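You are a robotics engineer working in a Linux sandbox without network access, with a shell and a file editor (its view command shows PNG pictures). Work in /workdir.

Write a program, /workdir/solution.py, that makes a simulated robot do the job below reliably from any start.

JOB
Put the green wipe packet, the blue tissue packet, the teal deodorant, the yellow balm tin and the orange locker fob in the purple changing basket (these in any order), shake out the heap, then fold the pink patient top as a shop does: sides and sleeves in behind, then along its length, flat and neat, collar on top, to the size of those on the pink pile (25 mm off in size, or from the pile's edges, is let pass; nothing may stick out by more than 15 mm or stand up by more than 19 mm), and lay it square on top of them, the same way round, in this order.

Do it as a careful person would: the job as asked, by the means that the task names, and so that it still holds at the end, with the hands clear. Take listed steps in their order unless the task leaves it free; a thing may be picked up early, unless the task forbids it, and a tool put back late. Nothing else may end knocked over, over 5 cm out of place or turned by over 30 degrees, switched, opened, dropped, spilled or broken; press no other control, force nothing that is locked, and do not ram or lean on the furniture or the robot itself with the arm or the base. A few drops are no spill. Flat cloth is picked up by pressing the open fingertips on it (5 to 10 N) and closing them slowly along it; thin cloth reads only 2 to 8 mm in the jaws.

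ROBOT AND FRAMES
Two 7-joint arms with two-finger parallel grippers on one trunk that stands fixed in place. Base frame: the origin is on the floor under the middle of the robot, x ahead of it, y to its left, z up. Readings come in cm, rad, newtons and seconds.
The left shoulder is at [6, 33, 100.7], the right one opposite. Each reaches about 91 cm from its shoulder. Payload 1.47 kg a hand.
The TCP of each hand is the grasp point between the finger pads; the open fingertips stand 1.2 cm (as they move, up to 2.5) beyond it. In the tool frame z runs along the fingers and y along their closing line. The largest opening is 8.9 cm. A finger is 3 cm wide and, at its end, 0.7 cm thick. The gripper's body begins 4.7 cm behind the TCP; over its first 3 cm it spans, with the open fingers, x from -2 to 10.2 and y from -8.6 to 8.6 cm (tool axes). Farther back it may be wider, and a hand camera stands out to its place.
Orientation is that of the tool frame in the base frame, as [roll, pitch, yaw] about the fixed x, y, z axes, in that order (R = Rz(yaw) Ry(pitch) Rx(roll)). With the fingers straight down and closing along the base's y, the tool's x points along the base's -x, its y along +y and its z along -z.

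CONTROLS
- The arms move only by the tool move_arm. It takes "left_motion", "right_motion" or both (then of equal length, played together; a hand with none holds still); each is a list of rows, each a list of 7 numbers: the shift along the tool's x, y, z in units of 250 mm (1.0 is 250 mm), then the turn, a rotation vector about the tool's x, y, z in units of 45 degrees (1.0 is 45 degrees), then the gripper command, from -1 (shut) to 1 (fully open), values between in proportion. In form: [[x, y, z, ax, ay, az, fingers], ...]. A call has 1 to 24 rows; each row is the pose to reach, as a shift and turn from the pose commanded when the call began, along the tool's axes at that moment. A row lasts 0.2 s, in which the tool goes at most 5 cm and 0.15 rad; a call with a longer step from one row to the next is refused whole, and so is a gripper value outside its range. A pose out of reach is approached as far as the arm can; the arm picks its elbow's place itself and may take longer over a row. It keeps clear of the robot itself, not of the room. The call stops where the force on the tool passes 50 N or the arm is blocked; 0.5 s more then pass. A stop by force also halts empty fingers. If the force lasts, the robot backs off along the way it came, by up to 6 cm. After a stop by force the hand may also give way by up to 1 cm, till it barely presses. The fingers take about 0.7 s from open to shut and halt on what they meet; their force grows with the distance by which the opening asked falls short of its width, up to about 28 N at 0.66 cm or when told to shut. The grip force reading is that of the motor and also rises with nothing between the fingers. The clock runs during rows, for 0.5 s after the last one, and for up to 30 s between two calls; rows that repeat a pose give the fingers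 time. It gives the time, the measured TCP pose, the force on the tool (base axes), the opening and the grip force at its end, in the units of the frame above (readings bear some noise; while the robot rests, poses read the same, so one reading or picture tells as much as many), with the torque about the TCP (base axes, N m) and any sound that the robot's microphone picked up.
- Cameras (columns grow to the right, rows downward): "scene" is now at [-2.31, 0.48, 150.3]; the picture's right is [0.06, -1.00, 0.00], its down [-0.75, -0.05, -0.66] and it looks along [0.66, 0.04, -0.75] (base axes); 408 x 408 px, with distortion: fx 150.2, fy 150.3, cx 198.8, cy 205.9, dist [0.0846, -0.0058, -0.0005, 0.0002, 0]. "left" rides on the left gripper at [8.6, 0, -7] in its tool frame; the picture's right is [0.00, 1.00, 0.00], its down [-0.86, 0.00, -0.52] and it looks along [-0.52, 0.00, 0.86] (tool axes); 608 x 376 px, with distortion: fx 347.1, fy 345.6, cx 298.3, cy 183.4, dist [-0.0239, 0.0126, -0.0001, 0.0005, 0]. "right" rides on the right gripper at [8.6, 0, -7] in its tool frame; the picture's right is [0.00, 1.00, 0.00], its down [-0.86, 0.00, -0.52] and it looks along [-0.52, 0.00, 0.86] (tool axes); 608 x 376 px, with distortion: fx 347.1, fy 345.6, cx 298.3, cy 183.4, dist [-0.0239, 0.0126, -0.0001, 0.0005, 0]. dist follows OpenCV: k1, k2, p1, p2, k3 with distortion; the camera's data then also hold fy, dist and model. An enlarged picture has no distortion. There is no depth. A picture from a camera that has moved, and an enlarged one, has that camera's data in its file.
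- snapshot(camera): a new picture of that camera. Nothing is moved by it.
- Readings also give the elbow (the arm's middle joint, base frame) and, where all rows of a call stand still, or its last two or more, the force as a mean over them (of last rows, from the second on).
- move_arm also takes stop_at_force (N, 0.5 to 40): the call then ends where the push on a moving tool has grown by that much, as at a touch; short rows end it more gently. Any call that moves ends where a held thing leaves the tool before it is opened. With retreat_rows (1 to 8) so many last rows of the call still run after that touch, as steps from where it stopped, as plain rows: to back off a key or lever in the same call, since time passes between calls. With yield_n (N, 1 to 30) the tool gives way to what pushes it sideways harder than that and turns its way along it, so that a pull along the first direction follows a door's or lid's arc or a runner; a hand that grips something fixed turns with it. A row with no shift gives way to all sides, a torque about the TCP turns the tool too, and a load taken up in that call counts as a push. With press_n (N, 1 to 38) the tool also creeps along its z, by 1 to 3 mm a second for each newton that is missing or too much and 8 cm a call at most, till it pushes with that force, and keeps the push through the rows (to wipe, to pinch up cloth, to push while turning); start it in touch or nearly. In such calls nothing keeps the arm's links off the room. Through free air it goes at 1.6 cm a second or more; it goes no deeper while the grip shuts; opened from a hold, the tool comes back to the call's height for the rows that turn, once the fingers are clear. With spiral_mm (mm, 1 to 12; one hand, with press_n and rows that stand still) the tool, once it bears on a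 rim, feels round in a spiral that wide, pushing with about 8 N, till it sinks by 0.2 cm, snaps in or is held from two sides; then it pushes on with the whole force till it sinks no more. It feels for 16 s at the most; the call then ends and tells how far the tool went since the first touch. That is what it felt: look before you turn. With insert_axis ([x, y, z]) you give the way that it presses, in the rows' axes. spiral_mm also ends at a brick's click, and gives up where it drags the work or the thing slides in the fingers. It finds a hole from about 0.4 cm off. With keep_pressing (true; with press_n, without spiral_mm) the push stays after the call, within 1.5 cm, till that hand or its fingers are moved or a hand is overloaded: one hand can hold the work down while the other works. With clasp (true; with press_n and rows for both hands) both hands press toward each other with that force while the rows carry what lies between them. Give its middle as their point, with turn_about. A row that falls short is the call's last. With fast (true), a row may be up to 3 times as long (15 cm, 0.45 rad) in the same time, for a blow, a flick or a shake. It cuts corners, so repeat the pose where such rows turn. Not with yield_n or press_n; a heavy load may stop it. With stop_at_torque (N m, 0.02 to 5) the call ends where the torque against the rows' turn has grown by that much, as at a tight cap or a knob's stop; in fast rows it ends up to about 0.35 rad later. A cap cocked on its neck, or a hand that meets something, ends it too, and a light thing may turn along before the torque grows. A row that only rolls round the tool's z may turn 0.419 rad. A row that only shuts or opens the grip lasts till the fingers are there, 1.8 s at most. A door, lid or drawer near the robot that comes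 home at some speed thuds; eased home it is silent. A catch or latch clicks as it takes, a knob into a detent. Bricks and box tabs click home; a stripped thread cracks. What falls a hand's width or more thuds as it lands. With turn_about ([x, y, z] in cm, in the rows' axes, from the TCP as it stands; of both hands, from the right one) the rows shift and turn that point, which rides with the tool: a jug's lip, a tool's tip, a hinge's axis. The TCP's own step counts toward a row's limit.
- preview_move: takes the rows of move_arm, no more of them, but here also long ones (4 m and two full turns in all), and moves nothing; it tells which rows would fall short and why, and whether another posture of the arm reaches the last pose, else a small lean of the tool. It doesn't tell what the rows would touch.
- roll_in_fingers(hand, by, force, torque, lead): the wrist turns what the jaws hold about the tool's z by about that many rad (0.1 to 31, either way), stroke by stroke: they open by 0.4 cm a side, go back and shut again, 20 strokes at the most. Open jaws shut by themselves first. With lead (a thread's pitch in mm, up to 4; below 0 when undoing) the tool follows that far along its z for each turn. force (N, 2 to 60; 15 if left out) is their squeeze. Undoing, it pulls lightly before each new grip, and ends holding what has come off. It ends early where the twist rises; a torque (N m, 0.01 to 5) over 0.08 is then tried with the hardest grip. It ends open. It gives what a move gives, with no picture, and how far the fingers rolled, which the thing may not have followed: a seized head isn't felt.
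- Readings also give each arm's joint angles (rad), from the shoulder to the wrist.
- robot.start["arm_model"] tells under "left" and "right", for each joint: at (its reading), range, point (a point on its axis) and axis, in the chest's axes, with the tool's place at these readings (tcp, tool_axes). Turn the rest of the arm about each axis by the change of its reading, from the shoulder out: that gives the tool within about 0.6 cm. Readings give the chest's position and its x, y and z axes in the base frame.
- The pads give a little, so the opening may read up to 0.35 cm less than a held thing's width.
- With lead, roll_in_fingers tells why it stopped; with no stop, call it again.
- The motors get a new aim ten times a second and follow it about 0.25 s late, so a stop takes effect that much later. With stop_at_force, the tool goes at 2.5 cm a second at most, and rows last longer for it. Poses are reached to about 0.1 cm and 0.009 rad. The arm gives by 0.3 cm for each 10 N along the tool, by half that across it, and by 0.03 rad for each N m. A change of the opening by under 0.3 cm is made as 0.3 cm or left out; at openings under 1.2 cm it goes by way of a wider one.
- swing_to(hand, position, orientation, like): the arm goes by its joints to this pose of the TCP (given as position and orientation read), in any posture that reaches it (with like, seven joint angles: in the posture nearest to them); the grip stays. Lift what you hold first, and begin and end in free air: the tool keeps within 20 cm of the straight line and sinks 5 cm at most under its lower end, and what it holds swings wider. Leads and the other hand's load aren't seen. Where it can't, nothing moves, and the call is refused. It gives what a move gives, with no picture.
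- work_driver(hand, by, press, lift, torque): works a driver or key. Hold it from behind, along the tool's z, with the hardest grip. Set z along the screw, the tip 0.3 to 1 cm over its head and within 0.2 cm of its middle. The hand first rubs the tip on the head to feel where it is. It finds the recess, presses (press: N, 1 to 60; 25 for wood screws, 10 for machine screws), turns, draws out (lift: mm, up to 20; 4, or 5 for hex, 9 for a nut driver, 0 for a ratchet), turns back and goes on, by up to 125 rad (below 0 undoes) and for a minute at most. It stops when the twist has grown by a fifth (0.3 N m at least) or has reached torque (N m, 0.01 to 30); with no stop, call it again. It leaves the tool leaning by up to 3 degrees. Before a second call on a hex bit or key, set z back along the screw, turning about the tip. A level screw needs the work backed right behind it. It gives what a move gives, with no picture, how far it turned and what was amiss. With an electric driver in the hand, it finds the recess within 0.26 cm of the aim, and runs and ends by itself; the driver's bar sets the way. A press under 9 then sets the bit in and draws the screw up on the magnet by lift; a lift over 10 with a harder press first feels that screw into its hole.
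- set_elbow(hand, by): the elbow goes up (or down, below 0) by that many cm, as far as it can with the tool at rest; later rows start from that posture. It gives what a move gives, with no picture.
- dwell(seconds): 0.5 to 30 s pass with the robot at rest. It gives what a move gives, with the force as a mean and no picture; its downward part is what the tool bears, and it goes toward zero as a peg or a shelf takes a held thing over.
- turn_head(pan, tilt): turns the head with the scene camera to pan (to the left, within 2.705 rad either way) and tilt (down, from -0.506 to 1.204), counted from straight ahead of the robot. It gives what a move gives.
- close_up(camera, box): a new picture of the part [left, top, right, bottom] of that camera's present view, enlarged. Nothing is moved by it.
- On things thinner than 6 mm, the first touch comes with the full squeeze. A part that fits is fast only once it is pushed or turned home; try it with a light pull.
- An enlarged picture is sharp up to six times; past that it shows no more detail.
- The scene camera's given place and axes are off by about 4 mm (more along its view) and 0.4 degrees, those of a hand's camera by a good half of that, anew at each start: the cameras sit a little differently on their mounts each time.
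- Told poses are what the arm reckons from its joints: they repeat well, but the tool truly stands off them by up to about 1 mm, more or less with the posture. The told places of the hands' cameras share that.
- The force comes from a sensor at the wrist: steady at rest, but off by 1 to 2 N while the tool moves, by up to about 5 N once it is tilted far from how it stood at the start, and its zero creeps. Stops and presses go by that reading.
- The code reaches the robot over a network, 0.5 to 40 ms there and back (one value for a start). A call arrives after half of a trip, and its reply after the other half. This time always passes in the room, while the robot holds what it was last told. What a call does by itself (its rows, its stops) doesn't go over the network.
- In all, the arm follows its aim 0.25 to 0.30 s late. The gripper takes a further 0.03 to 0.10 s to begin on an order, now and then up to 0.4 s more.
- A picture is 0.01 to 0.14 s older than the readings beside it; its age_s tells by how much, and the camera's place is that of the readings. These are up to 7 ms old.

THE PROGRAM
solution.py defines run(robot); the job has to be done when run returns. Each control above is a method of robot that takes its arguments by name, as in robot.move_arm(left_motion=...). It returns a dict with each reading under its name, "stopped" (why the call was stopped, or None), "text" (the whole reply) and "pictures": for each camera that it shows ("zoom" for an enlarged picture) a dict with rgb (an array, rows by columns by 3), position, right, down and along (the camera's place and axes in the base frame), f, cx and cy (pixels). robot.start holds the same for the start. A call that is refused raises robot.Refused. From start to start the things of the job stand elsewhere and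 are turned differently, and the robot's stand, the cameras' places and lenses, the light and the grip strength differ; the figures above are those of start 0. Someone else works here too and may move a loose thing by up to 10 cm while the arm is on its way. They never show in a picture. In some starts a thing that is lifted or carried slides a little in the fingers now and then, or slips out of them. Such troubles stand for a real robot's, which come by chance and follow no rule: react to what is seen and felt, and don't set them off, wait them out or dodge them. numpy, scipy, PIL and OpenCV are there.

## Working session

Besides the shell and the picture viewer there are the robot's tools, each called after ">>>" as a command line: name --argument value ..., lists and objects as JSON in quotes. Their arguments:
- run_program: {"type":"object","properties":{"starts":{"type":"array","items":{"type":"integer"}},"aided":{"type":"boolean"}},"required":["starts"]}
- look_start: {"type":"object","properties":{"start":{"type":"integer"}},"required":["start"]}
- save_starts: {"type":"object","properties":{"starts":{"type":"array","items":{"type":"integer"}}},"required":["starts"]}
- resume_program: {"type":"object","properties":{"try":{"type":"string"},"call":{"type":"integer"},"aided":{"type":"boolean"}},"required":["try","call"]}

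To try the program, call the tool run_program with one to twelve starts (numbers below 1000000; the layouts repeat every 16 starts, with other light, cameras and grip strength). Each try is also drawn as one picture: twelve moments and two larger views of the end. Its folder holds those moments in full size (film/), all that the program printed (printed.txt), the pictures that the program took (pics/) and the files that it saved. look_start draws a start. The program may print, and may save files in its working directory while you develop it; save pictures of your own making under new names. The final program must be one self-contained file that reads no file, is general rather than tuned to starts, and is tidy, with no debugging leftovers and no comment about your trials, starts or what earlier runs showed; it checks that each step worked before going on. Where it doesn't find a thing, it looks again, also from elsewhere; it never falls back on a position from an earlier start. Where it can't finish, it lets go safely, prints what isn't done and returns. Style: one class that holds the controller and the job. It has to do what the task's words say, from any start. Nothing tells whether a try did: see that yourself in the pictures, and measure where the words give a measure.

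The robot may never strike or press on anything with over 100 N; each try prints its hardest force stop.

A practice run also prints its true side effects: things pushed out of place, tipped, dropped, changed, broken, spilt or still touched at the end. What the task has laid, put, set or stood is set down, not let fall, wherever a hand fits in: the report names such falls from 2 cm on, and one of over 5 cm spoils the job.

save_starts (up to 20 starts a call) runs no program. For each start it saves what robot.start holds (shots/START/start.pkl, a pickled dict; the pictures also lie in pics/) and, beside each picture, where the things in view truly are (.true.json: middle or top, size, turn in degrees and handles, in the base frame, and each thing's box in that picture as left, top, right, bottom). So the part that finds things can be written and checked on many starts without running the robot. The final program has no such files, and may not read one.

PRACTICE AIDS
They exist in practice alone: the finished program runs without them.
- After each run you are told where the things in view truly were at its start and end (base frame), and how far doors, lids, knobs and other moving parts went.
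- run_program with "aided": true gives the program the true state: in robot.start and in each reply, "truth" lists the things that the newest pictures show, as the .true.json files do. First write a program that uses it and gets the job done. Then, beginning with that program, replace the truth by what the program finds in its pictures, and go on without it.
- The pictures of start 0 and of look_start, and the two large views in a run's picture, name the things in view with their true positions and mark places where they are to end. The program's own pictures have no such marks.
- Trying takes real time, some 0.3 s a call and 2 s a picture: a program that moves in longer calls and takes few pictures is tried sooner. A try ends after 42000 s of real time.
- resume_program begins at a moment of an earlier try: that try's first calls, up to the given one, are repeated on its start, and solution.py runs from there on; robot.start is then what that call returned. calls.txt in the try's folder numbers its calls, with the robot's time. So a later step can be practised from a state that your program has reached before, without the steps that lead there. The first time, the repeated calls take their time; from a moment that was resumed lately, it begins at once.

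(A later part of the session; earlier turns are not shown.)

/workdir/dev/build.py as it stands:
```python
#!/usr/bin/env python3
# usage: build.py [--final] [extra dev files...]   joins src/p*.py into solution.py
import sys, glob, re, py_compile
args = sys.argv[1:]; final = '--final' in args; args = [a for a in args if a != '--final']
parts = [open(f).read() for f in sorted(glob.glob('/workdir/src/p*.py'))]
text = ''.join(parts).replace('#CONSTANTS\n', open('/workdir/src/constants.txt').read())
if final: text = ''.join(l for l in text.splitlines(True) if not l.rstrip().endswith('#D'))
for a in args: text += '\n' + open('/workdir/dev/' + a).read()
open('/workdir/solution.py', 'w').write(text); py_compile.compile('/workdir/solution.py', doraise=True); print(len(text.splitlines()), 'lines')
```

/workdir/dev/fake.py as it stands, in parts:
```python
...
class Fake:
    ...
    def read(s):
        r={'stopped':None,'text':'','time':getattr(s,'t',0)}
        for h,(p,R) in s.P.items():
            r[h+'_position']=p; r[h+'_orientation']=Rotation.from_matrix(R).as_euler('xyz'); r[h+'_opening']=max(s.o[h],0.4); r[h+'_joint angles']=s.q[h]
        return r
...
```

```bash
cd /workdir && wc -l solution.py && python3 dev/build.py --final && wc -l solution.py && python3 -c "import ast;ast.parse(open('solution.py').read())" && cat solution.py | head -560
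```

```text
1079 solution.py
1079 lines
1079 solution.py
"""Tidies five toiletries into a basket, shakes out a top, folds it and lays it on its pile.

Lengths are in cm, in the robot's base frame.
"""
import cv2
import numpy as np
from scipy.optimize import least_squares
from scipy.spatial.transform import Rotation

TABLE, TRAY, PILE_TOP = 74.0, 74.4, 78.3
UP = np.array([0.0, 0.0, 1.0])
SIDE = {"left": 1, "right": -1}
OTHER = {"left": "right", "right": "left"}
SHOULDER = {"left": np.array([6.0, 33.0, 100.7]), "right": np.array([6.0, -33.0, 100.7])}
WRIST = np.array([7.6, 0.0, 24.7])  # from the wrist to the grasp point, in the axes of an unrolled tool
PARK = {"left": (42, 58, 108), "right": (42, -52, 108)}
REACH = 87.0
WIDE = 8.9

# Colours: ranges of log(red / green) and log(blue / green), counted from those of the table.
COLOURS = {
    "teal": ((-3, -0.17), (-0.05, 0.33)),
    "green": ((-3, -0.15), (-3, -0.15)),
    "blue": ((-3, 0.1), (0.27, 3)),
    "yellow": ((0.1, 0.48), (-3, -0.35)),
    "orange": ((0.52, 3), (-3, -0.17)),
    "purple": ((0.25, 3), (0.48, 3)),
    "pink": ((0.33, 3), (-0.05, 0.42)),
}

# Name: its place in the basket, and the ways it can lie. Each gives the length (0 for an upright cylinder), width,
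# foot and top of the coloured part, and the height at which to grip.
ITEMS = {
    "teal deodorant": ((-4.0, 5.8), [(0, 3.0, 0, 1.9, 5.1), (3.8, 3.0, 0.8, 2.2, 2.85)]),
    "green wipe packet": ((2.9, -4.4), [(7.0, 4.2, 0, 2.0, 2.75), (7.0, 2.0, 0, 4.2, 3.5)]),
    "blue tissue packet": ((2.9, 4.4), [(6.9, 4.45, 0, 2.2, 2.75), (6.9, 2.2, 0, 4.5, 3.5)]),
    "yellow balm tin": ((-4.0, -5.4), [(0, 3.6, 1.3, 2.2, 2.85)]),
    "orange locker fob": ((-4.0, -0.2), [(4.4, 2.95, 0.3, 1.4, 2.85), (4.4, 1.6, 0.3, 2.8, 3.0)]),
}
LENGTH, WIDTH = 36.0, 27.6  # of a folded top
BODY, STRIP = 46.5, 25.0  # its width spread out, and with the sides in; lifting it widens that a little
PATIENCE = 1150  # seconds after which nothing is begun anew
COLLAR = (0, 4, 6.3, 7.6, 9.2, 12), (0, 0.35, 1.0, 1.8, 0.35, -0.8)  # its outline, outward from the middle
FINGER = 2.5  # how far the shut fingertips stand beyond the grasp point
AHEAD, LEFT = np.array([1.0, 0.0]), np.array([0.0, 1.0])
# Rows of (x, z) that throw the top out ahead by its hem, and of (distance past the pile's near edge, height over
# the pile) that swing it out over the pile once it is folded.
FLING = [(62, 139), (74, 139), (62, 138), (53, 137), (52, 137), (53, 139), (65, 134), (76, 128), (75, 139), (80, 130),
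         (83, 117), (81, 104), (72, 96), (63, 86)]
SWING = [(4, 40), (-7, 40), (-13, 37), (-1, 36), (12, 34), (17, 39), (17, 27), (16, 15)]


class Job:
    def __init__(self, robot):
        self.robot = robot
        self.reply = robot.start
        self.aim = {hand: self.pose(hand) for hand in SIDE}
        self.jaws = {hand: WIDE for hand in SIDE}
        self.table_tint = {}
        self.head_error = np.eye(3)
        self.scene = self.pile = self.basket = None
        self.fold, self.slant = {}, {}

    # ---- Moving

    def pose(self, hand):
        turn = Rotation.from_euler("xyz", self.reply[hand + "_orientation"]).as_matrix()
        return np.array(self.reply[hand + "_position"], float), turn

    def place(self, hand):
        return self.aim[hand][0]

    def opening(self, hand):
        return self.reply[hand + "_opening"]

    def force(self, hand):
        return np.array(self.reply[hand + "_contact_force"], float)

    @staticmethod
    def way(heading):
        return np.array([np.cos(np.radians(heading)), np.sin(np.radians(heading)), 0.0])

    @staticmethod
    def tool(heading, lean):
        """Fingers down, leaning toward the heading and closing across it (degrees)."""
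        return Rotation.from_euler("ZYZ", [heading, 180 - lean, 180], degrees=True).as_matrix()

    @staticmethod
    def bearing(hand, point):
        x, y = np.asarray(point[:2]) - SHOULDER[hand][:2]
        return np.degrees(np.arctan2(y, x))

    @staticmethod
    def wrist_distance(hand, point, turn):
        x, y, z = turn.T @ (point - SHOULDER[hand])
        return np.hypot(np.hypot(x, y) - WRIST[0], z - WRIST[2])

    @staticmethod
    def lean(hand, point, least=0.0, limit=62.0):
        """How far the tool must lean away from its shoulder for the wrist to stay within the limit."""
        leans = np.radians(np.arange(least, 111))
        offset = np.asarray(point, float) - SHOULDER[hand]
        spans = np.hypot(np.hypot(*offset[:2]) - WRIST[0] * np.cos(leans) - WRIST[2] * np.sin(leans),
                         offset[2] - WRIST[0] * np.sin(leans) + WRIST[2] * np.cos(leans))
        return np.degrees(leans[np.argmin(np.maximum(spans, limit))])

    def outward(self, hand, point, least=0.0, limit=62.0, ridge=None):
        """The tool leaning just enough to reach the point; with ridge, its pads lie along that compass direction."""
        turn = self.tool(self.bearing(hand, point), self.lean(hand, point, least, limit))
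        if ridge is None:
            return turn
        across = np.cross(turn[:, 2], self.way(ridge))
        across /= np.linalg.norm(across)
        return np.c_[np.cross(across, turn[:, 2]), across, turn[:, 2]]

    def play(self, paths, **options):
        """Plays rows of (position, orientation, opening) for one hand or both; tells if they all ran."""
        count = max(map(len, paths.values()))
        paths = {hand: rows + rows[-1:] * (count - len(rows)) for hand, rows in paths.items()}
        for first in range(0, count, 24):
            motions = {}
            for hand, rows in paths.items():
                origin, axes = self.aim[hand]
                motions[hand + "_motion"] = [
                    [*axes.T @ (point - origin) / 25, *Rotation.from_matrix(axes.T @ turn).as_rotvec() / (np.pi / 4),
                     float(np.clip(2 * jaws / WIDE - 1, -1, 1))] for point, turn, jaws in rows[first:first + 24]]
            self.reply = self.robot.move_arm(**motions, **options)
            there = not self.reply["stopped"]
            for hand, rows in paths.items():
                point, turn, self.jaws[hand] = rows[first:first + 24][-1]
                got = self.pose(hand)
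                miss = max(np.linalg.norm(got[0] - point), 15 * Rotation.from_matrix(turn.T @ got[1]).magnitude())
                self.aim[hand] = got if self.reply["stopped"] or "press_n" in options else (point, turn)
                if miss > 1.5:
                    self.aim[hand], there = got, False
            if not there:
                return False
        return True

    def go(self, *legs, step=4.8, rest=0, **options):
        """Moves through legs, each {hand: (position, orientation or None, opening if it changes)}."""
        hands = {hand for leg in legs for hand in leg}
        paths = {hand: [(*self.aim[hand], self.jaws[hand])] for hand in hands}
        for leg in legs:
            moves = {}
            for hand in hands:
                start, axes, jaws = paths[hand][-1]
                point, turn, jaws = (*leg.get(hand, (start, None)), jaws)[:3]
                swing = np.zeros(3) if turn is None else Rotation.from_matrix(axes.T @ turn).as_rotvec()
                moves[hand] = start, np.array(point, float) - start, axes, swing, jaws
            need = max(max(np.linalg.norm(m[1]) / step, np.linalg.norm(m[3]) * 33 / max(step, 4.8)) for m in moves.values())
            count = max(1, int(np.ceil(need)))
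            for hand, (start, shift, axes, swing, jaws) in moves.items():
                paths[hand] += [(start + shift * part, axes @ Rotation.from_rotvec(swing * part).as_matrix(), jaws)
                                for part in np.arange(1, count + 1) / count]
        if step > 4.9:
            options["fast"] = True
        return self.play({hand: rows[1:] + rows[-1:] * rest for hand, rows in paths.items()}, **options)

    def at(self, hand, point, *jaws, **style):
        """A leg that takes one hand to the point, or as near to it as the arm reaches."""
        offset = np.array(point, float) - SHOULDER[hand]
        offset[:2] *= min(np.sqrt(REACH ** 2 - offset[2] ** 2) / np.hypot(*offset[:2]), 1)
        point = SHOULDER[hand] + offset
        return {hand: (point, self.outward(hand, point, **style), *jaws)}

    def shifted(self, shift, *hands):
        """A leg that shifts the hands without turning them."""
        return {hand: (self.place(hand) + shift, None) for hand in hands}

    def parked(self, *hands):
        return {hand: self.at(hand, PARK[hand], WIDE, least=20)[hand] for hand in hands}

    def grip(self, **openings):
        return self.play({hand: [(*self.aim[hand], jaws)] for hand, jaws in openings.items()})

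    def swing(self, hand, point, turn):
        """Takes a hand to the pose by its joints, so that the elbow ends on top."""
        bearing = self.bearing(hand, point)
        roll = Rotation.from_matrix(self.tool(bearing, np.degrees(np.arccos(-turn[2, 2]))).T @ turn).as_rotvec()[2]
        like = [-SIDE[hand] * np.radians(bearing), -0.3, 0, 2.2, 0, 0.8, roll]
        angles = Rotation.from_matrix(turn).as_euler("xyz")
        self.reply = self.robot.swing_to(hand=hand, position=point.tolist(), orientation=angles.tolist(), like=like)
        self.aim[hand] = self.pose(hand)

    def straighten(self, *hands, beyond=0.8):
        """Brings elbows that have drifted aside back on top, where the arms reach farthest and move most freely."""
        for hand in hands:
            if abs(self.reply[hand + "_joint angles"][2]) > beyond:
                try:
                    if self.holds(hand):
                        self.reply = self.robot.set_elbow(hand=hand, by=20)
                    else:
                        self.swing(hand, *self.aim[hand])
                except self.robot.Refused:
                    continue

    def get_ready(self):
        for hand in SIDE:
            self.swing(hand, *self.parked(hand)[hand][:2])
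        self.reply = self.robot.turn_head(pan=0.15, tilt=0.6)
        self.scene = self.snapshot("scene")
    # ---- Seeing

    @staticmethod
    def project(picture, points):
        offset = np.asarray(points, float) - picture["position"]
        depth = np.maximum(offset @ picture["along"], 1e-3)
        x, y = np.clip(offset @ picture["right"] / depth, -3, 3), np.clip(offset @ picture["down"] / depth, -3, 3)
        k1, k2, p1, p2, k3 = picture["dist"]
        r2 = np.minimum(x * x + y * y, 5)
        scale = 1 + k1 * r2 + k2 * r2 ** 2 + k3 * r2 ** 3
        x, y = x * scale + 2 * p1 * x * y + p2 * (r2 + 2 * x * x), y * scale + p1 * (r2 + 2 * y * y) + 2 * p2 * x * y
        return np.stack([picture["f"] * x + picture["cx"], picture["fy"] * y + picture["cy"]], -1)

    @staticmethod
    def shadow(picture, points, height):
        """Where the lines of sight through the points meet the given height."""
        offset = np.asarray(points, float) - picture["position"]
        return (picture["position"] + offset * (height - picture["position"][2]) / np.minimum(offset[..., 2:], -1e-3))[..., :2]

    def develop(self, raw, camera):
        picture = {key: np.array(raw[key], float) for key in ("position", "right", "down", "along", "f", "cx", "cy")}
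        picture.update(camera=camera, fy=raw.get("fy") or raw["f"], dist=np.zeros(5) if raw.get("dist") is None else raw["dist"])
        if camera == "scene":
            for axis in ("right", "down", "along"):
                picture[axis] = self.head_error @ picture[axis]
        level = np.log(cv2.GaussianBlur(np.asarray(raw["rgb"], np.float32), (0, 0), 0.8) + 4)
        picture["tint"] = np.dstack([level[..., 0] - level[..., 1], level[..., 2] - level[..., 1], level[..., 1]])
        if camera not in self.table_tint:
            self.table_tint[camera] = 0
            tint = self.sample(picture, self.level_grid((50, 125), (-40, 65), TABLE, 1.0)).reshape(-1, 3)
            tint = tint[tint[:, 2] > 4.2]
            greenest = np.median(tint[tint[:, 0] < np.percentile(tint[:, 0], 35)], 0)
            self.table_tint[camera] = np.median(tint[abs(tint - greenest)[:, :2].max(1) < 0.08], 0)
        return picture

    def snapshot(self, camera):
        return self.develop(self.robot.snapshot(camera=camera)["pictures"][camera], camera)

    def zoom(self, points):
        """An enlarged picture from the head that takes in the points."""
        pixels = self.project(self.scene, np.reshape(points, (-1, 3)))
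        size = self.scene["tint"].shape[0]
        half = min(np.ptp(pixels, axis=0).max() / 2 + 2, size / 2)
        middle = np.clip((pixels.min(0) + pixels.max(0)) / 2, half, size - half)
        box = [int(value) for value in (*middle - half, *middle + half)]
        return self.develop(self.robot.close_up(camera="scene", box=box)["pictures"]["zoom"], "scene")

    def sample(self, picture, points):
        """Redness, blueness and brightness at the points, each counted from the table's own."""
        pixels = self.project(picture, points).astype(np.float32)
        tint = cv2.remap(picture["tint"], pixels, None, cv2.INTER_LINEAR, borderValue=(np.nan,) * 3)
        return tint - self.table_tint[picture["camera"]]

    def shows(self, picture, grid, colour):
        """Where the picture shows the colour at the grid's points."""
        tint = self.sample(picture, grid)
        mask = tint[..., 2] > -1.9
        for channel, (low, high) in enumerate(COLOURS[colour]):
            mask &= (tint[..., channel] > low) & (tint[..., channel] < high)
        return cv2.morphologyEx(mask.astype(np.uint8), cv2.MORPH_OPEN, np.ones((3, 3), np.uint8)) > 0

    @staticmethod
    def level_grid(xs, ys, height, pitch):
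        x, y = np.meshgrid(np.arange(*xs, pitch), np.arange(*ys, pitch), indexing="ij")
        return np.dstack([x, y, np.full_like(x, height)])

    @staticmethod
    def patches(mask, least=1, bridge=1):
        """The connected parts of a mask, the largest first; gaps of up to bridge cells don't part them."""
        grown = cv2.dilate(mask.astype(np.uint8), np.ones((bridge, bridge), np.uint8))
        labels = cv2.connectedComponents(grown)[1] * mask
        areas = np.bincount(labels.ravel())[1:]
        return [labels == label + 1 for label in np.argsort(-areas)[:6] if areas[label] >= least]

    @staticmethod
    def turned(angle):
        return np.array([[np.cos(angle), -np.sin(angle)], [np.sin(angle), np.cos(angle)]])

    @staticmethod
    def rim(length, width, height, rounding=0.0):
        """Points round a level rectangle with rounded corners; without a length, round a circle."""
        length, rounding = (length, rounding) if length else (width, width / 2)
        angles = (np.arange(24) + 0.5) * np.pi / 12
        ways = np.c_[np.cos(angles), np.sin(angles)]
        return np.c_[np.sign(ways) * [length / 2 - rounding, width / 2 - rounding] + ways * rounding, np.full(24, height)]

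    def fit_solid(self, picture, spots, solid):
        """The place, turn and misfit of a solid whose outline, cast on the table, goes round the spots."""
        angles = np.arange(72) * np.pi / 36
        ways = np.array([np.cos(angles), np.sin(angles)])
        hull = cv2.convexHull(spots[:, :2].astype(np.float32))[:, 0]
        seen = (hull @ ways).max(0)

        def misfit(pose):
            points = np.c_[solid[:, :2] @ self.turned(pose[2]).T + pose[:2], solid[:, 2]]
            return (self.shadow(picture, points, TABLE) @ ways).max(0) - seen

        fits = [least_squares(misfit, [*hull.mean(0), angle], loss="soft_l1", f_scale=0.15, max_nfev=25) for angle in (-0.7, 0.02, 0.7, 1.5)]
        best = min(fits, key=lambda fit: fit.cost)
        return best.x[:2], (best.x[2] + np.pi / 2) % np.pi - np.pi / 2, np.abs(best.fun).mean()

    def find(self, picture, colour, solids, region, pitch):
        """The best match in the region for one of the solids: (place, turn, misfit, which solid), or None."""
        grid = self.level_grid(*region, TABLE, pitch)
        least = min(np.prod(np.ptp(solid[:, :2], axis=0)) for solid in solids) / 6 / pitch ** 2
        fits = [(*self.fit_solid(picture, grid[patch], solid), which)
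                for patch in self.patches(self.shows(picture, grid, colour), least, bridge=7)[:3]
                for which, solid in enumerate(solids)]
        return min(fits, key=lambda fit: fit[2] * (1 + fit[3]), default=None)

    def find_basket(self, picture):
        solid = np.vstack([self.rim(14.8, 19.7, TABLE + 5, 1.0), self.rim(13.2, 18.2, TABLE, 1.0)])
        return self.find(picture, "purple", [solid], ((44, 105), (20, 92)), 0.2)

    def find_pile(self, picture):
        solid = np.vstack([self.rim(LENGTH - 3.2, WIDTH, height, 0.8) - (1.4, 0, 0) for height in (PILE_TOP - 0.4, TRAY + 1)]
                          + [(LENGTH / 2 - 0.3, side * 7.5, PILE_TOP - 0.4) for side in (-1, 1)])
        return self.find(picture, "pink", [solid], ((44, 112), (-62, 12)), 0.2)

    def find_item(self, picture, name):
        solids = []
        for length, width, foot, top, _ in ITEMS[name][1]:
            solid = np.vstack([self.rim(length, width, TRAY + height, 0.2) for height in (foot, top)])
            solids.append(solid if length or foot else solid[solid[:, 0] > 0])  # a cylinder hides half of its foot
        return self.find(picture, name.split()[0], solids, ((45, 100), (-20, 80)), 0.15)

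    def within(self, spots, thing, length, width):
        """Which spots lie in a rectangle of that size round the thing."""
        local = abs((spots - thing[0]) @ self.turned(thing[1]))
        return (local[..., 0] < length / 2) & (local[..., 1] < width / 2)

    def on_pile(self, points):
        """Points given from the middle of the pile along its length and width, in the base frame."""
        points = np.array(points, float)
        points[..., :2] = points[..., :2] @ self.turned(self.pile[1]).T + self.pile[0]
        return points

    def cloth(self, picture, grid):
        """Where the picture shows the top at the grid's points, leaving out what lines up with the pile."""
        mask = self.shows(picture, grid, "pink")
        for height in (TRAY + 0.5, PILE_TOP):
            mask &= ~self.within(self.shadow(picture, grid, height), self.pile, LENGTH + 4, WIDTH + 4)
        found = self.patches(mask, 200)
        if not found:
            raise RuntimeError("the top is not where it should be")
        return found[0]

    def spread(self, xs, ys, picture=None, pitch=0.25):
        """The spots in that part of the table which the top covers, as the picture or else the head shows them."""
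        grid = self.level_grid(xs, ys, TABLE + 0.6, pitch)
        return grid[self.cloth(picture or self.zoom(grid[::10, ::10]), grid)][:, :2]

    @staticmethod
    def edge(spots, origin, way):
        """Where a line from the origin along the way leaves the cloth."""
        offset = spots - origin
        reach = (offset @ way)[abs(offset @ [-way[1], way[0]]) < 1.0]
        if len(reach) < 50:
            raise RuntimeError("the top's edge is not where it should be")
        return origin + way * np.percentile(reach, 99.5)

    def find_neck(self, spots, guess, heading):
        """The middle of the neck's edge, the top's turn and the misfit, from the outline of the collar."""
        offsets, best = np.arange(-100, 101) * 0.3, (guess, np.radians(heading), np.inf)
        for angle in np.radians(heading + np.arange(-24, 25, 2)):
            along, across = ((spots - guess) @ self.turned(angle)).T
            outline = np.full(len(offsets), -50.0)
            np.maximum.at(outline, np.clip(np.round(across / 0.3).astype(int) + 100, 0, 200), along)
            for middle in offsets[abs(offsets) < 13]:
                near = abs(offsets - middle) < 11
                for size in (1.0, 0.92, 0.84):
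                    rest = outline[near] - np.interp(abs(offsets[near] - middle) / size, *COLLAR)
                    misfit = np.minimum(abs(rest - np.median(rest)), 1.5).mean() / size
                    if misfit < best[2] and np.median(rest) > -25:
                        best = guess + self.turned(angle) @ (np.median(rest), middle), angle, misfit
        return best

    def neckline(self, picture, neck, height):
        """How plainly the seam of the front's deep neckline shows below the neck, from 0 to 1."""
        local = self.level_grid((-13, 0), (-8, 8.1), height, 0.2)
        grid = np.dstack([local[..., :2] @ self.turned(neck[1]).T + neck[0], local[..., 2]])
        inside = cv2.erode(self.shows(picture, grid, "pink").astype(np.float32), np.ones((3, 3)))
        light = np.nan_to_num(self.sample(picture, grid)[..., 2]) * inside
        near, wide = (cv2.GaussianBlur(light, (0, 0), blur) / (cv2.GaussianBlur(inside, (0, 0), blur) + 1e-3) for blur in (1, 4))
        dark = (np.clip((wide - near) / 0.04, -1, 1) * inside)[15:44, 15:66]
        darkest = dark[:, 0]
        for column in range(1, 51):  # the darkest line that first falls and then rises
            steps = np.pad(darkest, 1, constant_values=-99) - 0.15
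            darkest = dark[:, column] + np.max([darkest, steps[2:] if column < 29 else darkest, steps[:-2] if column > 21 else darkest], 0)
        return darkest.max() / 51

    def look_down(self, hand, spot, height, jaws=WIDE):
        """A picture from the hand's camera, held nearly straight over the spot."""
        way = np.radians(self.bearing(hand, spot))
        self.go(self.at(hand, (spot[0] - 5 * np.cos(way), spot[1] - 5 * np.sin(way), height), jaws, least=27))
        return self.snapshot(hand)

    def locate(self, hand, finder, guesses, height, misfit, jaws=WIDE):
        """Looks down on one guess after another, and again on a poor match, until the finder is sure or nearly so."""
        matches = []
        for guess in guesses:
            for _ in range(2):
                found = finder(self.look_down(hand, guess, height, jaws))
                if found is None:
                    break
                if found[2] < misfit:
                    return found
                guess = found[0]
                matches.append(found)
        return min((found for found in matches if found[2] < 1.6 * misfit), key=lambda found: found[2], default=None)

    def survey(self):
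        """Finds the pile and the basket with the hands' cameras, and trues the head's camera up on them."""
        self.head_error = np.eye(3)
        seen = [self.find_pile(self.zoom(self.level_grid((46, 101), (-52, 4), TABLE, 9))),
                self.find_basket(self.zoom(self.level_grid((46, 86), (34, 80), TABLE, 13)))]
        self.pile = self.locate("right", self.find_pile, [(seen[0] or [(72, -25)])[0], (72, -15), (72, -35)], 120, 0.9)
        self.go(self.parked("right"))
        self.basket = self.locate("left", self.find_basket, [(seen[1] or [(64, 55)])[0], (64, 45), (64, 65)], 100, 0.6)
        if self.pile is None or self.basket is None:
            raise LookupError("the pile or the basket is not to be seen")
        if all(seen):
            sights = [[np.append(found[0], TABLE + 3) - self.scene["position"] for found in pair]
                      for pair in ((self.pile, self.basket), seen)]
            error = Rotation.align_vectors(*sights)[0]
            if error.magnitude() < 0.03:
                self.head_error = error.as_matrix()

    # ---- The toiletries

    def pick(self, name, found, higher):
        """Takes the item, looking again on the way down; gives its width and its height in the hand, or None."""
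        for above in (11.5, 5.0):
            spot, angle, _, which = found
            length, width, _, _, height = ITEMS[name][1][which]
            height += higher
            turn = self.tool(np.degrees(angle) if length else 0, 8)
            self.go({"left": ((*spot, TRAY + height + above), turn, WIDE if above > 6 else width + 1.7)})
            again = self.find_item(self.snapshot("left"), name)
            if again is None or np.linalg.norm(again[0] - spot) > (2.5 if above > 6 else 1.0):
                self.go(self.shifted((13 - above) * UP, "left"))
                return None
            if above > 6:
                found = again
        down = self.go({"left": ((*spot, TRAY + height), turn)}, stop_at_force=8)
        if down:
            self.grip(left=width - 0.45)
        if down and -0.41 < self.opening("left") - width < 0.13:
            return width, height
        self.grip(left=width + 1.7)
        self.go(self.shifted(12 * UP, "left"))
        return None

    def basket_has_moved(self):
        """Whether the left hand's camera shows basket where the table should be, or table where the basket should."""
        (x, y), picture = self.basket[0], self.snapshot("left")
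        grid = self.level_grid((x - 16, x + 16), (y - 18, y + 18), TABLE + 5, 0.25)
        table = (abs(self.sample(picture, grid)) < (0.07, 0.07, 0.7)).all(2) & self.within(grid[..., :2], self.basket, 13, 18)
        purple = self.shows(picture, grid, "purple") & ~self.within(grid[..., :2], self.basket, 18, 23)
        return np.sum(table | purple) * 0.25 ** 2 > 5

    def find_basket_again(self, jaws):
        self.basket = self.locate("left", self.find_basket, [self.basket[0], (64, 45), (64, 65)], 100, 0.6, jaws) or self.basket

    def set_down(self, name, width, height):
        """Carries the held item over the basket and lowers it to the floor of its slot; tells if it got there."""
        def over_slot(lift):
            slot = self.basket[0] + self.turned(self.basket[1]) @ ITEMS[name][0]
            return {"left": ((*slot, TRAY + height + lift), self.tool(np.degrees(self.basket[1]), 8))}

        def held():
            return self.opening("left") > width - 0.41

        self.go(self.shifted(8 * UP, "left"), over_slot(7.5), over_slot(4.8))
        for attempt in range(2):
            if held() and (attempt or self.basket_has_moved()):
                self.go(over_slot(8))
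                self.find_basket_again(self.jaws["left"])
                self.go(over_slot(8), over_slot(4.8))
            if held():
                self.go(over_slot(-0.6), stop_at_force=3)
            if self.place("left")[2] < TRAY + height + 3:  # a higher touch is one on the basket's rim
                break
        arrived = held()
        self.grip(left=width + 0.9)
        self.go({"left": ((*self.place("left")[:2], 89), None)})
        return arrived

    def stow(self, name):
        """Puts the item in the basket. After a miss or a slip it may lie by the tray's rim, and is gripped above that."""
        for higher in (0, 0.4, 0.4, 0, 0.4, 0.8):
            found = self.locate("left", lambda picture: self.find_item(picture, name),
                                [(65, 24), (58, 42), (58, 2), (74, 22), (70, 50), (66, 66)], 101, 0.7)
            if found is None or self.within(found[0], self.basket, 13, 18):
                return
            held = self.pick(name, found, higher)
            if held and self.set_down(name, *held):
                return

    def missing_items(self):
        """The items that don't show in the basket, seen from up to three places."""
        self.find_basket_again(WIDE)
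        (x, y), missing = self.basket[0], list(ITEMS)
        grid = self.level_grid((x - 13, x + 13), (y - 13, y + 13), TABLE + 5, 0.15)
        inside = self.within(grid[..., :2], self.basket, 14, 19)
        for offset in (-9, 0, -14):
            picture = self.look_down("left", (x, y + offset), 100)
            missing = [name for name in missing if np.sum(self.shows(picture, grid, name.split()[0]) & inside) * 0.15 ** 2 < 0.8]
            if not missing:
                break
        return missing

    def fill_basket(self):
        """Puts the items in the basket; gives those that are not in it."""
        missing = list(ITEMS)
        for _ in range(3):
            for name in missing:
                self.stow(name)
            missing = self.missing_items()
            if not missing:
                break
        return missing

    # ---- Handling cloth

    def tip(self, hand):
        point, turn = self.aim[hand]
        return point + FINGER * turn[:, 2]

    def middle(self):
        return (self.tip("left") + self.tip("right")) / 2

    def span(self):
        return np.linalg.norm(self.tip("left") - self.tip("right"))

    def holds(self, hand):
        return self.jaws[hand] == 0 and self.opening(hand) > 0.08

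    def check(self, *hands):
        if not all(map(self.holds, hands)):
            raise RuntimeError("the top is not in the fingers")

    def tray_edge(self, x):
        """How far to the left the pile's tray comes, that far ahead."""
        middle, angle = self.pile[:2]
        return middle[1] + 15.5 / np.cos(angle) + (x - middle[0]) * np.tan(angle)

    def pinch(self, gape=6.0, **grips):
        """Presses open fingertips on the cloth and closes them along it; a grip is (point under it, orientation)."""
        poses = {}
        for hand, (point, turn) in grips.items():
            poses[hand] = point + 0.9 * UP - 2.3 * turn[:, 2] + 1.5 * np.clip(4 * turn[2, 0], -1, 1) * turn[:, 0], turn
        if self.go({hand: (point - 3 * axes[:, 2] + 4 * UP, axes, gape) for hand, (point, axes) in poses.items()}, poses):
            down = -sum(turn[2] for _, turn in poses.values())
            openings = np.array([gape, *np.linspace(gape, 1.5, 7), 0])
            for _ in range(3):  # after a stop the fingers go on from where they are
                self.play({hand: [(*self.aim[hand], jaws) for jaws in openings] for hand in poses},
                          press_n=7, insert_axis=(down / np.linalg.norm(down)).tolist())
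```

```bash
cd /workdir && sed -n 560,1080p solution.py | head -330
```

```text
                          press_n=7, insert_axis=(down / np.linalg.norm(down)).tolist())
                if not self.reply["stopped"]:
                    break
                openings = np.minimum(openings, max(map(self.opening, poses)))
            self.go(self.shifted(1.5 * UP, *poses))

    def letting_go(self, *hands, jaws=4.0, back=7.0):
        """Legs that open the fingers and draw them back."""
        return ({hand: (self.place(hand), None, jaws) for hand in hands},
                {hand: (self.place(hand) - back * self.aim[hand][1][:, 2] + 2 * UP, None) for hand in hands})

    def aside(self, *hands):
        """A leg that takes empty hands out of the head's view, ready to come back."""
        return {hand: self.at(hand, (52, self.tray_edge(70) + 22 + 40 * SIDE[hand], 104), 6.0, least=10)[hand] for hand in hands}

    def pinch_tips(self, inset, **tips):
        """Pinches the parts of the cloth that stick out farthest; a tip is (the way it points, about where, how near)."""
        for attempt in range(3):
            ys = [near[1] for _, near, _ in tips.values()]
            spots = self.spread((50.5, 96), (min(ys) - 24, max(ys) + 24))
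            spots = spots[~self.within(spots, self.pile, LENGTH + 10, WIDTH + 9) & ~self.within(spots, self.basket, 22, 27)]
            points = {}
            for hand, (way, near, within) in tips.items():
                own = spots[np.linalg.norm(spots - SHOULDER[hand][:2], axis=1) < 84]
                if len(own) < 100:
                    raise RuntimeError("the top lies out of reach")
                reach = own @ self.way(way)[:2] - 3 * np.maximum(np.linalg.norm(own - near, axis=1) - within, 0)
                end = own[np.argmin(np.linalg.norm(own - own[reach > reach.max() - 0.6].mean(0), axis=1))]
                points[hand] = np.append(own[np.linalg.norm(own - end, axis=1) < inset + 2 * attempt].mean(0), TABLE)
            lean = max(self.lean(hand, point + 3 * UP, 10, 61) for hand, point in points.items())
            self.pinch(**{hand: (point, self.tool(self.bearing(hand, point), lean)) for hand, point in points.items()})
            tips = {hand: tip for hand, tip in tips.items() if not self.holds(hand)}
            if not tips:
                return
            self.go(*self.letting_go(*tips), self.aside(*tips))
            self.straighten(*tips, beyond=0.4)
        raise RuntimeError("the top could not be pinched")

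    def shake(self, *hands, rest=7):
        lifts = [-7, 0] * 3 + [0] * rest
        self.play({hand: [(self.place(hand) + lift * UP, self.aim[hand][1], 0.0) for lift in lifts] for hand in hands}, fast=True)
        self.check(*hands)

    def hanging(self, *hands):
        """The top's outline as it hangs, from right to left: each y and how far it hangs below the fingertips there."""
        tips = np.array([self.tip(hand) for hand in hands])
        x, _, z = tips.mean(0)
        y, drop = np.meshgrid(np.arange(tips[:, 1].min() - 20, tips[:, 1].max() + 20, 0.5), np.arange(0, z - TABLE + 4, 0.5), indexing="ij")
        grid = np.dstack([np.full_like(y, x), y, z - drop])
        depths = (self.cloth(self.zoom(grid[::10, ::10]), grid) * drop).max(1)
        return y[:, 0], depths

    def apart(self, span, x, y, z, least=30):
        """A leg that holds the hands side by side."""
        return {hand: self.at(hand, (x, y + side * span / 2, z), least=least)[hand] for hand, side in SIDE.items()}

    def part(self, by):
        """Moves the hands, which stand side by side, that much farther apart."""
        self.go({hand: (self.place(hand) + (0, side * by / 2, 0), None) for hand, side in SIDE.items()})
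        self.check(*SIDE)

    def stretch(self, most, step, pull):
        """Parts the hands until the cloth between them is taut, with about that pull."""
        slack = self.force("right")[1] - self.force("left")[1]
        while self.span() < most:
            self.part(step)
            felt = (self.force("right")[1] - self.force("left")[1] - slack) / 2
            if felt > 1.1:
                if abs(pull - felt) > 0.5:
                    self.part(np.clip((pull - felt) / 1.3, -0.8 * step, 1.0))
                return

    # ---- Shaking the heap out

    def hang(self, hand):
        """Lifts the top by one hand, the other letting go, shakes it and gives its length."""
        other, side = OTHER[hand], SIDE[hand]
        y = 12 if hand == "right" else self.tray_edge(70) + 15
        if self.holds(other):
            self.go({**self.at(hand, (70, y + 8 * side, 118), least=30), **self.at(other, (74, y - 22 * side, 108), least=30)})
            self.grip(**{other: WIDE})
        else:
            self.go(self.at(hand, (70, y, 110), least=30))
        self.go({**self.at(hand, (63, y, 149)), **self.parked(other)})
        self.straighten(other)
        self.shake(hand)
        return self.hanging(hand)[1].max()

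    def hand_over(self, hand, length):
        """Trails the lowest tip on the table and pinches it with the other hand."""
        heading = 37 if hand == "left" else -45
        start = np.array([66.5, self.place(hand)[1], min(TABLE + length + 2, 149)])
        self.go(self.at(hand, start, limit=63), self.at(hand, start + 21 * self.way(heading) - 18 * UP, limit=63), step=3.5)
        self.check(hand)
        self.pinch_tips(4, **{OTHER[hand]: (heading + 180, (start + 3 * self.way(heading))[:2], 14)})

    def take_heap(self):
        """Gets some part of the top into one hand, unless one holds it already; tells which."""
        hand = max(SIDE, key=self.holds)
        free = [OTHER[hand]] if self.holds(hand) else list(SIDE)
        self.go(*self.letting_go(*free), self.parked(*free))
        self.straighten(*free, beyond=0.3)
        if self.holds(hand):
            return hand
        try:
            spots = self.spread((48, 112), (-50, 75), pitch=0.4)
        except RuntimeError:
            return self.take_from_pile()
        middle = spots.mean(0)
        if len(spots) * 0.4 ** 2 < 150 or self.within(middle, self.pile, LENGTH + 16, WIDTH + 16):
            return self.take_from_pile()
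        hand = "left" if middle[1] > self.pile[0][1] + 20 else "right"
        self.pinch_tips(4, **{hand: (180 - 37 * SIDE[hand], middle, 18)})
        return hand

    def take_from_pile(self):
        """Pinches what lies loose on the pile and draws it off over the table."""
        for offset in ((-12, 8), (0, 0), (-12, -8), (10, 0)):
            point = self.on_pile((*offset, PILE_TOP))
            self.pinch(right=(point, self.outward("right", point + 3 * UP, 10, 61)))
            if self.holds("right"):
                self.go(self.shifted(30 * UP, "right"))
                return "right"
            self.go(*self.letting_go("right"))
        raise RuntimeError("the top is nowhere within reach")

    def hold_up(self, span):
        """Holds the top up taut between the hands, shakes it and gives its outline."""
        y = self.tray_edge(60) + 26
        self.go(self.apart(min(span, max(self.span(), 30)), 70, y, 112), self.apart(span, 62, y, 142, least=60))
        self.stretch(82, 2.8, 0.8)
        self.shake(*SIDE)
        return self.hanging(*SIDE)

    @staticmethod
    def first_corner(depths):
        """Of an outline's first low corner: how much that end looks like the hem's, where it is, and if it is a sleeve's."""
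        points = np.c_[np.arange(len(depths)) / 2, depths]
        corner = np.argmax(depths - 0.6 * points[:, 0] + 100 * (depths >= min(20, depths.max())))
        corner = np.clip(corner, 4, len(depths) - 7)
        start = min(np.argmax(depths > 3), corner - 1)
        flank = points[start + 1:corner + 1] - (start / 2, 3)
        bulge = flank @ (flank[-1, ::-1] * (-1, 1)) / np.linalg.norm(flank[-1])
        notch = (depths[corner + 6:] - depths[corner:-6]).max()  # a cuff that hangs farther along makes one
        sheer = (depths[8:corner + 5] - depths[:corner - 3]).max() >= 20 and depths[corner:corner + 24].min() > depths[corner] - 3
        return depths[corner] + 1.6 * notch - bulge.max(), corner, notch < 3 and (sheer or bulge.min() < -1.5)

    def find_sleeve(self, ys, depths):
        """The hand that is to move to a sleeve, where in the outline that hangs, and if it is the second to be held."""
        corners = {hand: self.first_corner(depths[::-side]) for hand, side in SIDE.items()}
        at_hem = max(corners, key=corners.get)
        _, corner, of_sleeve = corners[at_hem]
        if of_sleeve:
            return at_hem, np.arange(len(ys))[::-SIDE[at_hem]][corner], True
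        away = SIDE[at_hem] * (self.middle()[1] - ys)
        return OTHER[at_hem], np.argmax(depths + 0.45 * away + 100 * (depths >= min(15, depths.max())) + 50 * (away > -5)), False

    def take_sleeve(self, mover, sleeve, second, ys, depths):
        """Lays down the sleeve that hangs at that place of the outline, and moves the hand to its tip."""
        offsets, span, keeper, side = ys - self.middle()[1], self.span(), OTHER[mover], SIDE[mover]
        goal = np.array([70, self.tray_edge(70) + 24 + 0.35 * offsets[sleeve]])
        beyond = max(span / 2 - side * offsets[sleeve], 0)
        tilt = min(3 * (depths.max() - depths[sleeve]), 32)  # keeps the rest of the top up while the sleeve comes down
        y, z, gap = goal[1] + side * beyond, TABLE + depths[sleeve] + 3, span - tilt / 3 - 4
        low, inward = max(z - 17, 89), y - 0.55 * side * beyond
        paths = {mover: ((66, y, z), (84, y, low), (87, inward, 82)),
                 keeper: ((66 + tilt / 3, y - side * gap, z + tilt), (84, y - side * gap, low + tilt / 2),
                          (84, inward - side * (span - 16), 90))}
        self.go(*[{hand: self.at(hand, path[leg], least=30)[hand] for hand, path in paths.items()} for leg in range(3)], step=3.5)
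        self.go(*self.letting_go(mover), self.aside(mover))
        self.check(keeper)
        self.straighten(mover)
        self.pinch_tips(4, **{mover: (180 - (31 if second else 19) * side, goal, 11)})

    def flip(self, ys, depths):
        """Lays the hanging top down and takes it by the two corners of its lower end; gives a safe span."""
        y, z = self.tray_edge(70) + 27, TABLE + depths.max() + 3
        span, above = self.place("left")[1] - self.place("right")[1], y + self.middle()[1] - ys[depths > depths.max() - 9].mean()
        self.go(self.apart(span - 1.5, 66, above, z), self.apart(span - 4, 84, above, z - 17), self.apart(44, 85, y, 86), step=3.5)
        self.go(*self.letting_go(*SIDE, jaws=6.0), self.apart(64, 62, y, 106, least=10))
        self.straighten(*SIDE, beyond=0.3)
        self.pinch_tips(5.5, **{hand: (180 - 38 * side, np.array([69, y + 20 * side]), 13) for hand, side in SIDE.items()})
        return self.span() - 3

    def hangs_open(self, depths, length, evenness):
        """Whether the top hangs at its full width and at least that length, with a lower edge that even."""
        width, low = np.sum(depths > depths.max() - 25) / 2, np.sum(depths > depths.max() - 9) / 2
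        return abs(width - BODY - 0.5) < 6.5 and depths.max() > length and low > evenness * width

    def take_hem(self):
        """Passes the top between the hands by its lowest tips: a diagonal, both sleeves, then both corners of the hem.

        Gives how far it then hangs below the fingers.
        """
        hand, loose = self.take_heap(), False
        while self.reply["time"] < PATIENCE:
            length = self.hang(hand)
            self.hand_over(hand, length)
            hand, span, both = OTHER[hand], min(length - 12, 56), False
            for moves in range(4 if loose and length > 58 else 0):
                outline = self.hold_up(span)
                if self.hangs_open(outline[1], 40, 0.9) and self.span() > 53:
                    _, depths = self.hold_up(self.flip(*outline))
                    if self.hangs_open(depths, 50, 0.62) and 32 < self.span() < 48:
                        return depths.max()
                    break
                mover, sleeve, second = self.find_sleeve(*outline)
                if self.span() < 55 or both or moves >= 2 + second:
                    break
                self.take_sleeve(mover, sleeve, second, *outline)
                hand, span, both = mover, 44, second
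            loose = True
        raise RuntimeError("the hem's corners were not found")

    def lay_out(self, length):
        """Throws the top, which hangs that long, out flat on the table, neck ahead, and draws its hem to the near edge."""
        span, y = self.place("left")[1] - self.place("right")[1] - 0.5, self.tray_edge(60) + 25
        for lift in np.clip(length - np.array([55, 52, 50]), 0, 8):  # the collar must swing clear of the table
            legs = [self.apart(span, x, y, z + lift, np.interp(z, (86, 112), (10, 62)) + 2 * lift) for x, z in FLING]
            self.go(legs[0], rest=2)
            self.straighten(*SIDE, beyond=0.5)
            self.go(*legs[1:], step=14.8)
            self.go(self.apart(span, 53, self.pile[0][1] + 15.8 + span / 2, 82, least=20), step=3)
            self.check(*SIDE)
            spots = self.spread((54, 128), (y - 39, y + 35), pitch=0.4)
            neck = np.percentile(spots[abs(spots[:, 1] - np.median(spots[:, 1])) < 12, 0], 99.5)
            if neck > 105.5:
                return
        raise RuntimeError("the top does not lie flat")

    # ---- Folding

    def look_at_cloth(self, hand, spot, height=102):
        """A picture from above the spot, and the spots round it that the top covers."""
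        picture = self.look_down(hand, spot, height)
        return picture, self.spread((spot[0] - 22, spot[0] + 22), (spot[1] - 30, spot[1] + 30), picture, 0.2)

    def look_at_neck(self, spot, guess, heading, height=102):
        """The neck near the guess, whether the front is up, and the spots that the top covers."""
        picture, spots = self.look_at_cloth("left", spot, height)
        neck = self.find_neck(spots, guess, heading)
        front = self.neckline(picture, neck, TABLE + 0.5)
        if neck[2] > 0.28 and front < 0.7:
            raise RuntimeError("the collar is not where it should be")
        return neck, front > 0.55, spots

    def pinch_folds(self, heading, gape=6.0, together=False, **grips):
        """Pinches up front and back in ridges along the heading; a grip is (point, lean, shift for another try).

        Hands that are in each other's way must try again together.
        """
        for attempt, thickness in enumerate((0.3, 0.3, 0.1)):
            self.pinch(gape, **{hand: (np.add(point, attempt * np.append(shift, 0)), self.tool(heading, lean))
                                for hand, (point, lean, shift) in grips.items()})
            missed = {hand: grip for hand, grip in grips.items() if not self.holds(hand) or self.opening(hand) < thickness}
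            if not missed:
                return
            grips = grips if together else missed
            self.go(*self.letting_go(*grips, jaws=gape, back=3))
        raise RuntimeError("the top could not be pinched")

    def holding(self, hand, point, heading, least=10.0):
        """The pose that has the fingertips at the point and the fold between them along the heading."""
        turn = self.outward(hand, point - FINGER * self.outward(hand, point, least)[:, 2], least, 63, ridge=heading)
        return point - FINGER * turn[:, 2], turn

    def line(self, x, y, z, heading, least=0.0):
        """A leg that brings the middle of the fold between the hands there, the fold along the heading."""
        return {hand: self.holding(hand, (x, y, z) + along * self.way(heading), heading, least) for hand, along in self.fold.items()}

    def note_fold(self, front):
        self.fold = {front: self.span() / 2, OTHER[front]: -self.span() / 2}

    def shoulder(self, neck):
        """Where the fold of the side to the right of the neck is taken."""
        return np.append(neck[0] + self.turned(neck[1]) @ (-4.9, -STRIP / 2), TABLE)

    def take_side(self):
        """Takes the fold of the right side at the hem and the shoulder; tells if the top lies face up."""
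        y = self.tip("right")[1] - 1 + (BODY - STRIP) / 2
        self.go(*self.letting_go("right"), self.shifted((0, -4, -2), "left"))
        picture, spots = self.look_at_cloth("right", (58, y + 3), 96)
        x = max(self.edge(spots, np.array([60, y]), -AHEAD)[0] + 3, 51)
        flap = 14 * self.shows(picture, self.level_grid((x - 0.5, x + 1.5), (y - 14, y), TABLE + 0.6, 0.2), "pink").mean()
        self.pinch_folds(0, right=((x, y + np.clip((BODY - STRIP) / 2 + 0.75 - flap, -2, 4), TABLE), 0, 1.5 * AHEAD))
        shift = np.array([28 - self.place("right")[0], 9, 0])
        hem = self.tip("right") + shift + 6 * UP
        self.go(self.shifted(4 * UP, "right"),
                {"right": self.holding("right", hem, 0, np.clip(hem[1], 0, 13)),  # its wrist leans out of the left arm's way
                 "left": (self.place("left") + shift, self.tool(20, -25))}, step=3)
        self.check("right")
        self.go(*self.letting_go("left"), self.at("left", (46, 40, 104), least=10))
        self.straighten("left")
        guess = np.array([81, self.tip("right")[1] + STRIP / 2 - 3])
        neck, face_up, _ = self.look_at_neck(guess - (2, 0), guess, 0)
        shoulder = self.shoulder(neck)
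        self.pinch_folds(0, left=(shoulder, self.lean("left", shoulder + 3 * UP, 15, 61) + 3, -1.5 * AHEAD))
        return face_up

    def turn_side(self, y):
        """Lifts the top by the fold of its side and turns that to lie from right to left, the shoulder left."""
        self.note_fold("left")
        start, legs = self.middle(), []
        for heading, z in ((0, 90), (15, 106), (35, 118), (60, 123), (90, 124)):
            part = heading / 90
            legs.append(self.line(start[0] + (72 - start[0]) * part ** 2, start[1] + (y - start[1]) * part, z, heading, 30 * part))
        self.go(*legs)
        self.hang_side()

    def hang_side(self):
        self.check(*SIDE)
        self.stretch(63, 1.6, 2.3)
        self.note_fold("left")
        self.shake(*SIDE)

    def lying(self, xs, y, over):
        """A leg that holds the side's fold that far over the table at the shoulder, and over the pile at the hem."""
        return {hand: self.holding(hand, np.array([x, y + self.fold[hand], floor + over]), 90)
                for hand, x, floor in zip(SIDE, xs, (TABLE, PILE_TOP))}

    def turn_over(self):
        """Lays the top down toward the robot, which turns it face up, and takes the fold of its other side."""
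        ys, depths = self.hanging(*SIDE)
        inset = np.clip(ys[np.argmax(depths > STRIP - 3)] - self.tip("right")[1] + 4, 1.5, 9)  # the hem may hang askew
        y = self.tray_edge(74) - 10 + self.fold["left"]
        self.go(self.line(84, y, 122, 90), self.line(85, y, 112, 90), self.lying((50.5, 48.5), y, 1.7), step=3.5)
        self.part(-1.5)
        guess, hem = self.tip("left")[:2] + (13, 5), self.tip("right")[:2] + (STRIP - 4.2, inset)
        self.go(*self.letting_go(*SIDE, back=12), self.aside(*SIDE))
        self.straighten(*SIDE, beyond=0.3)
```

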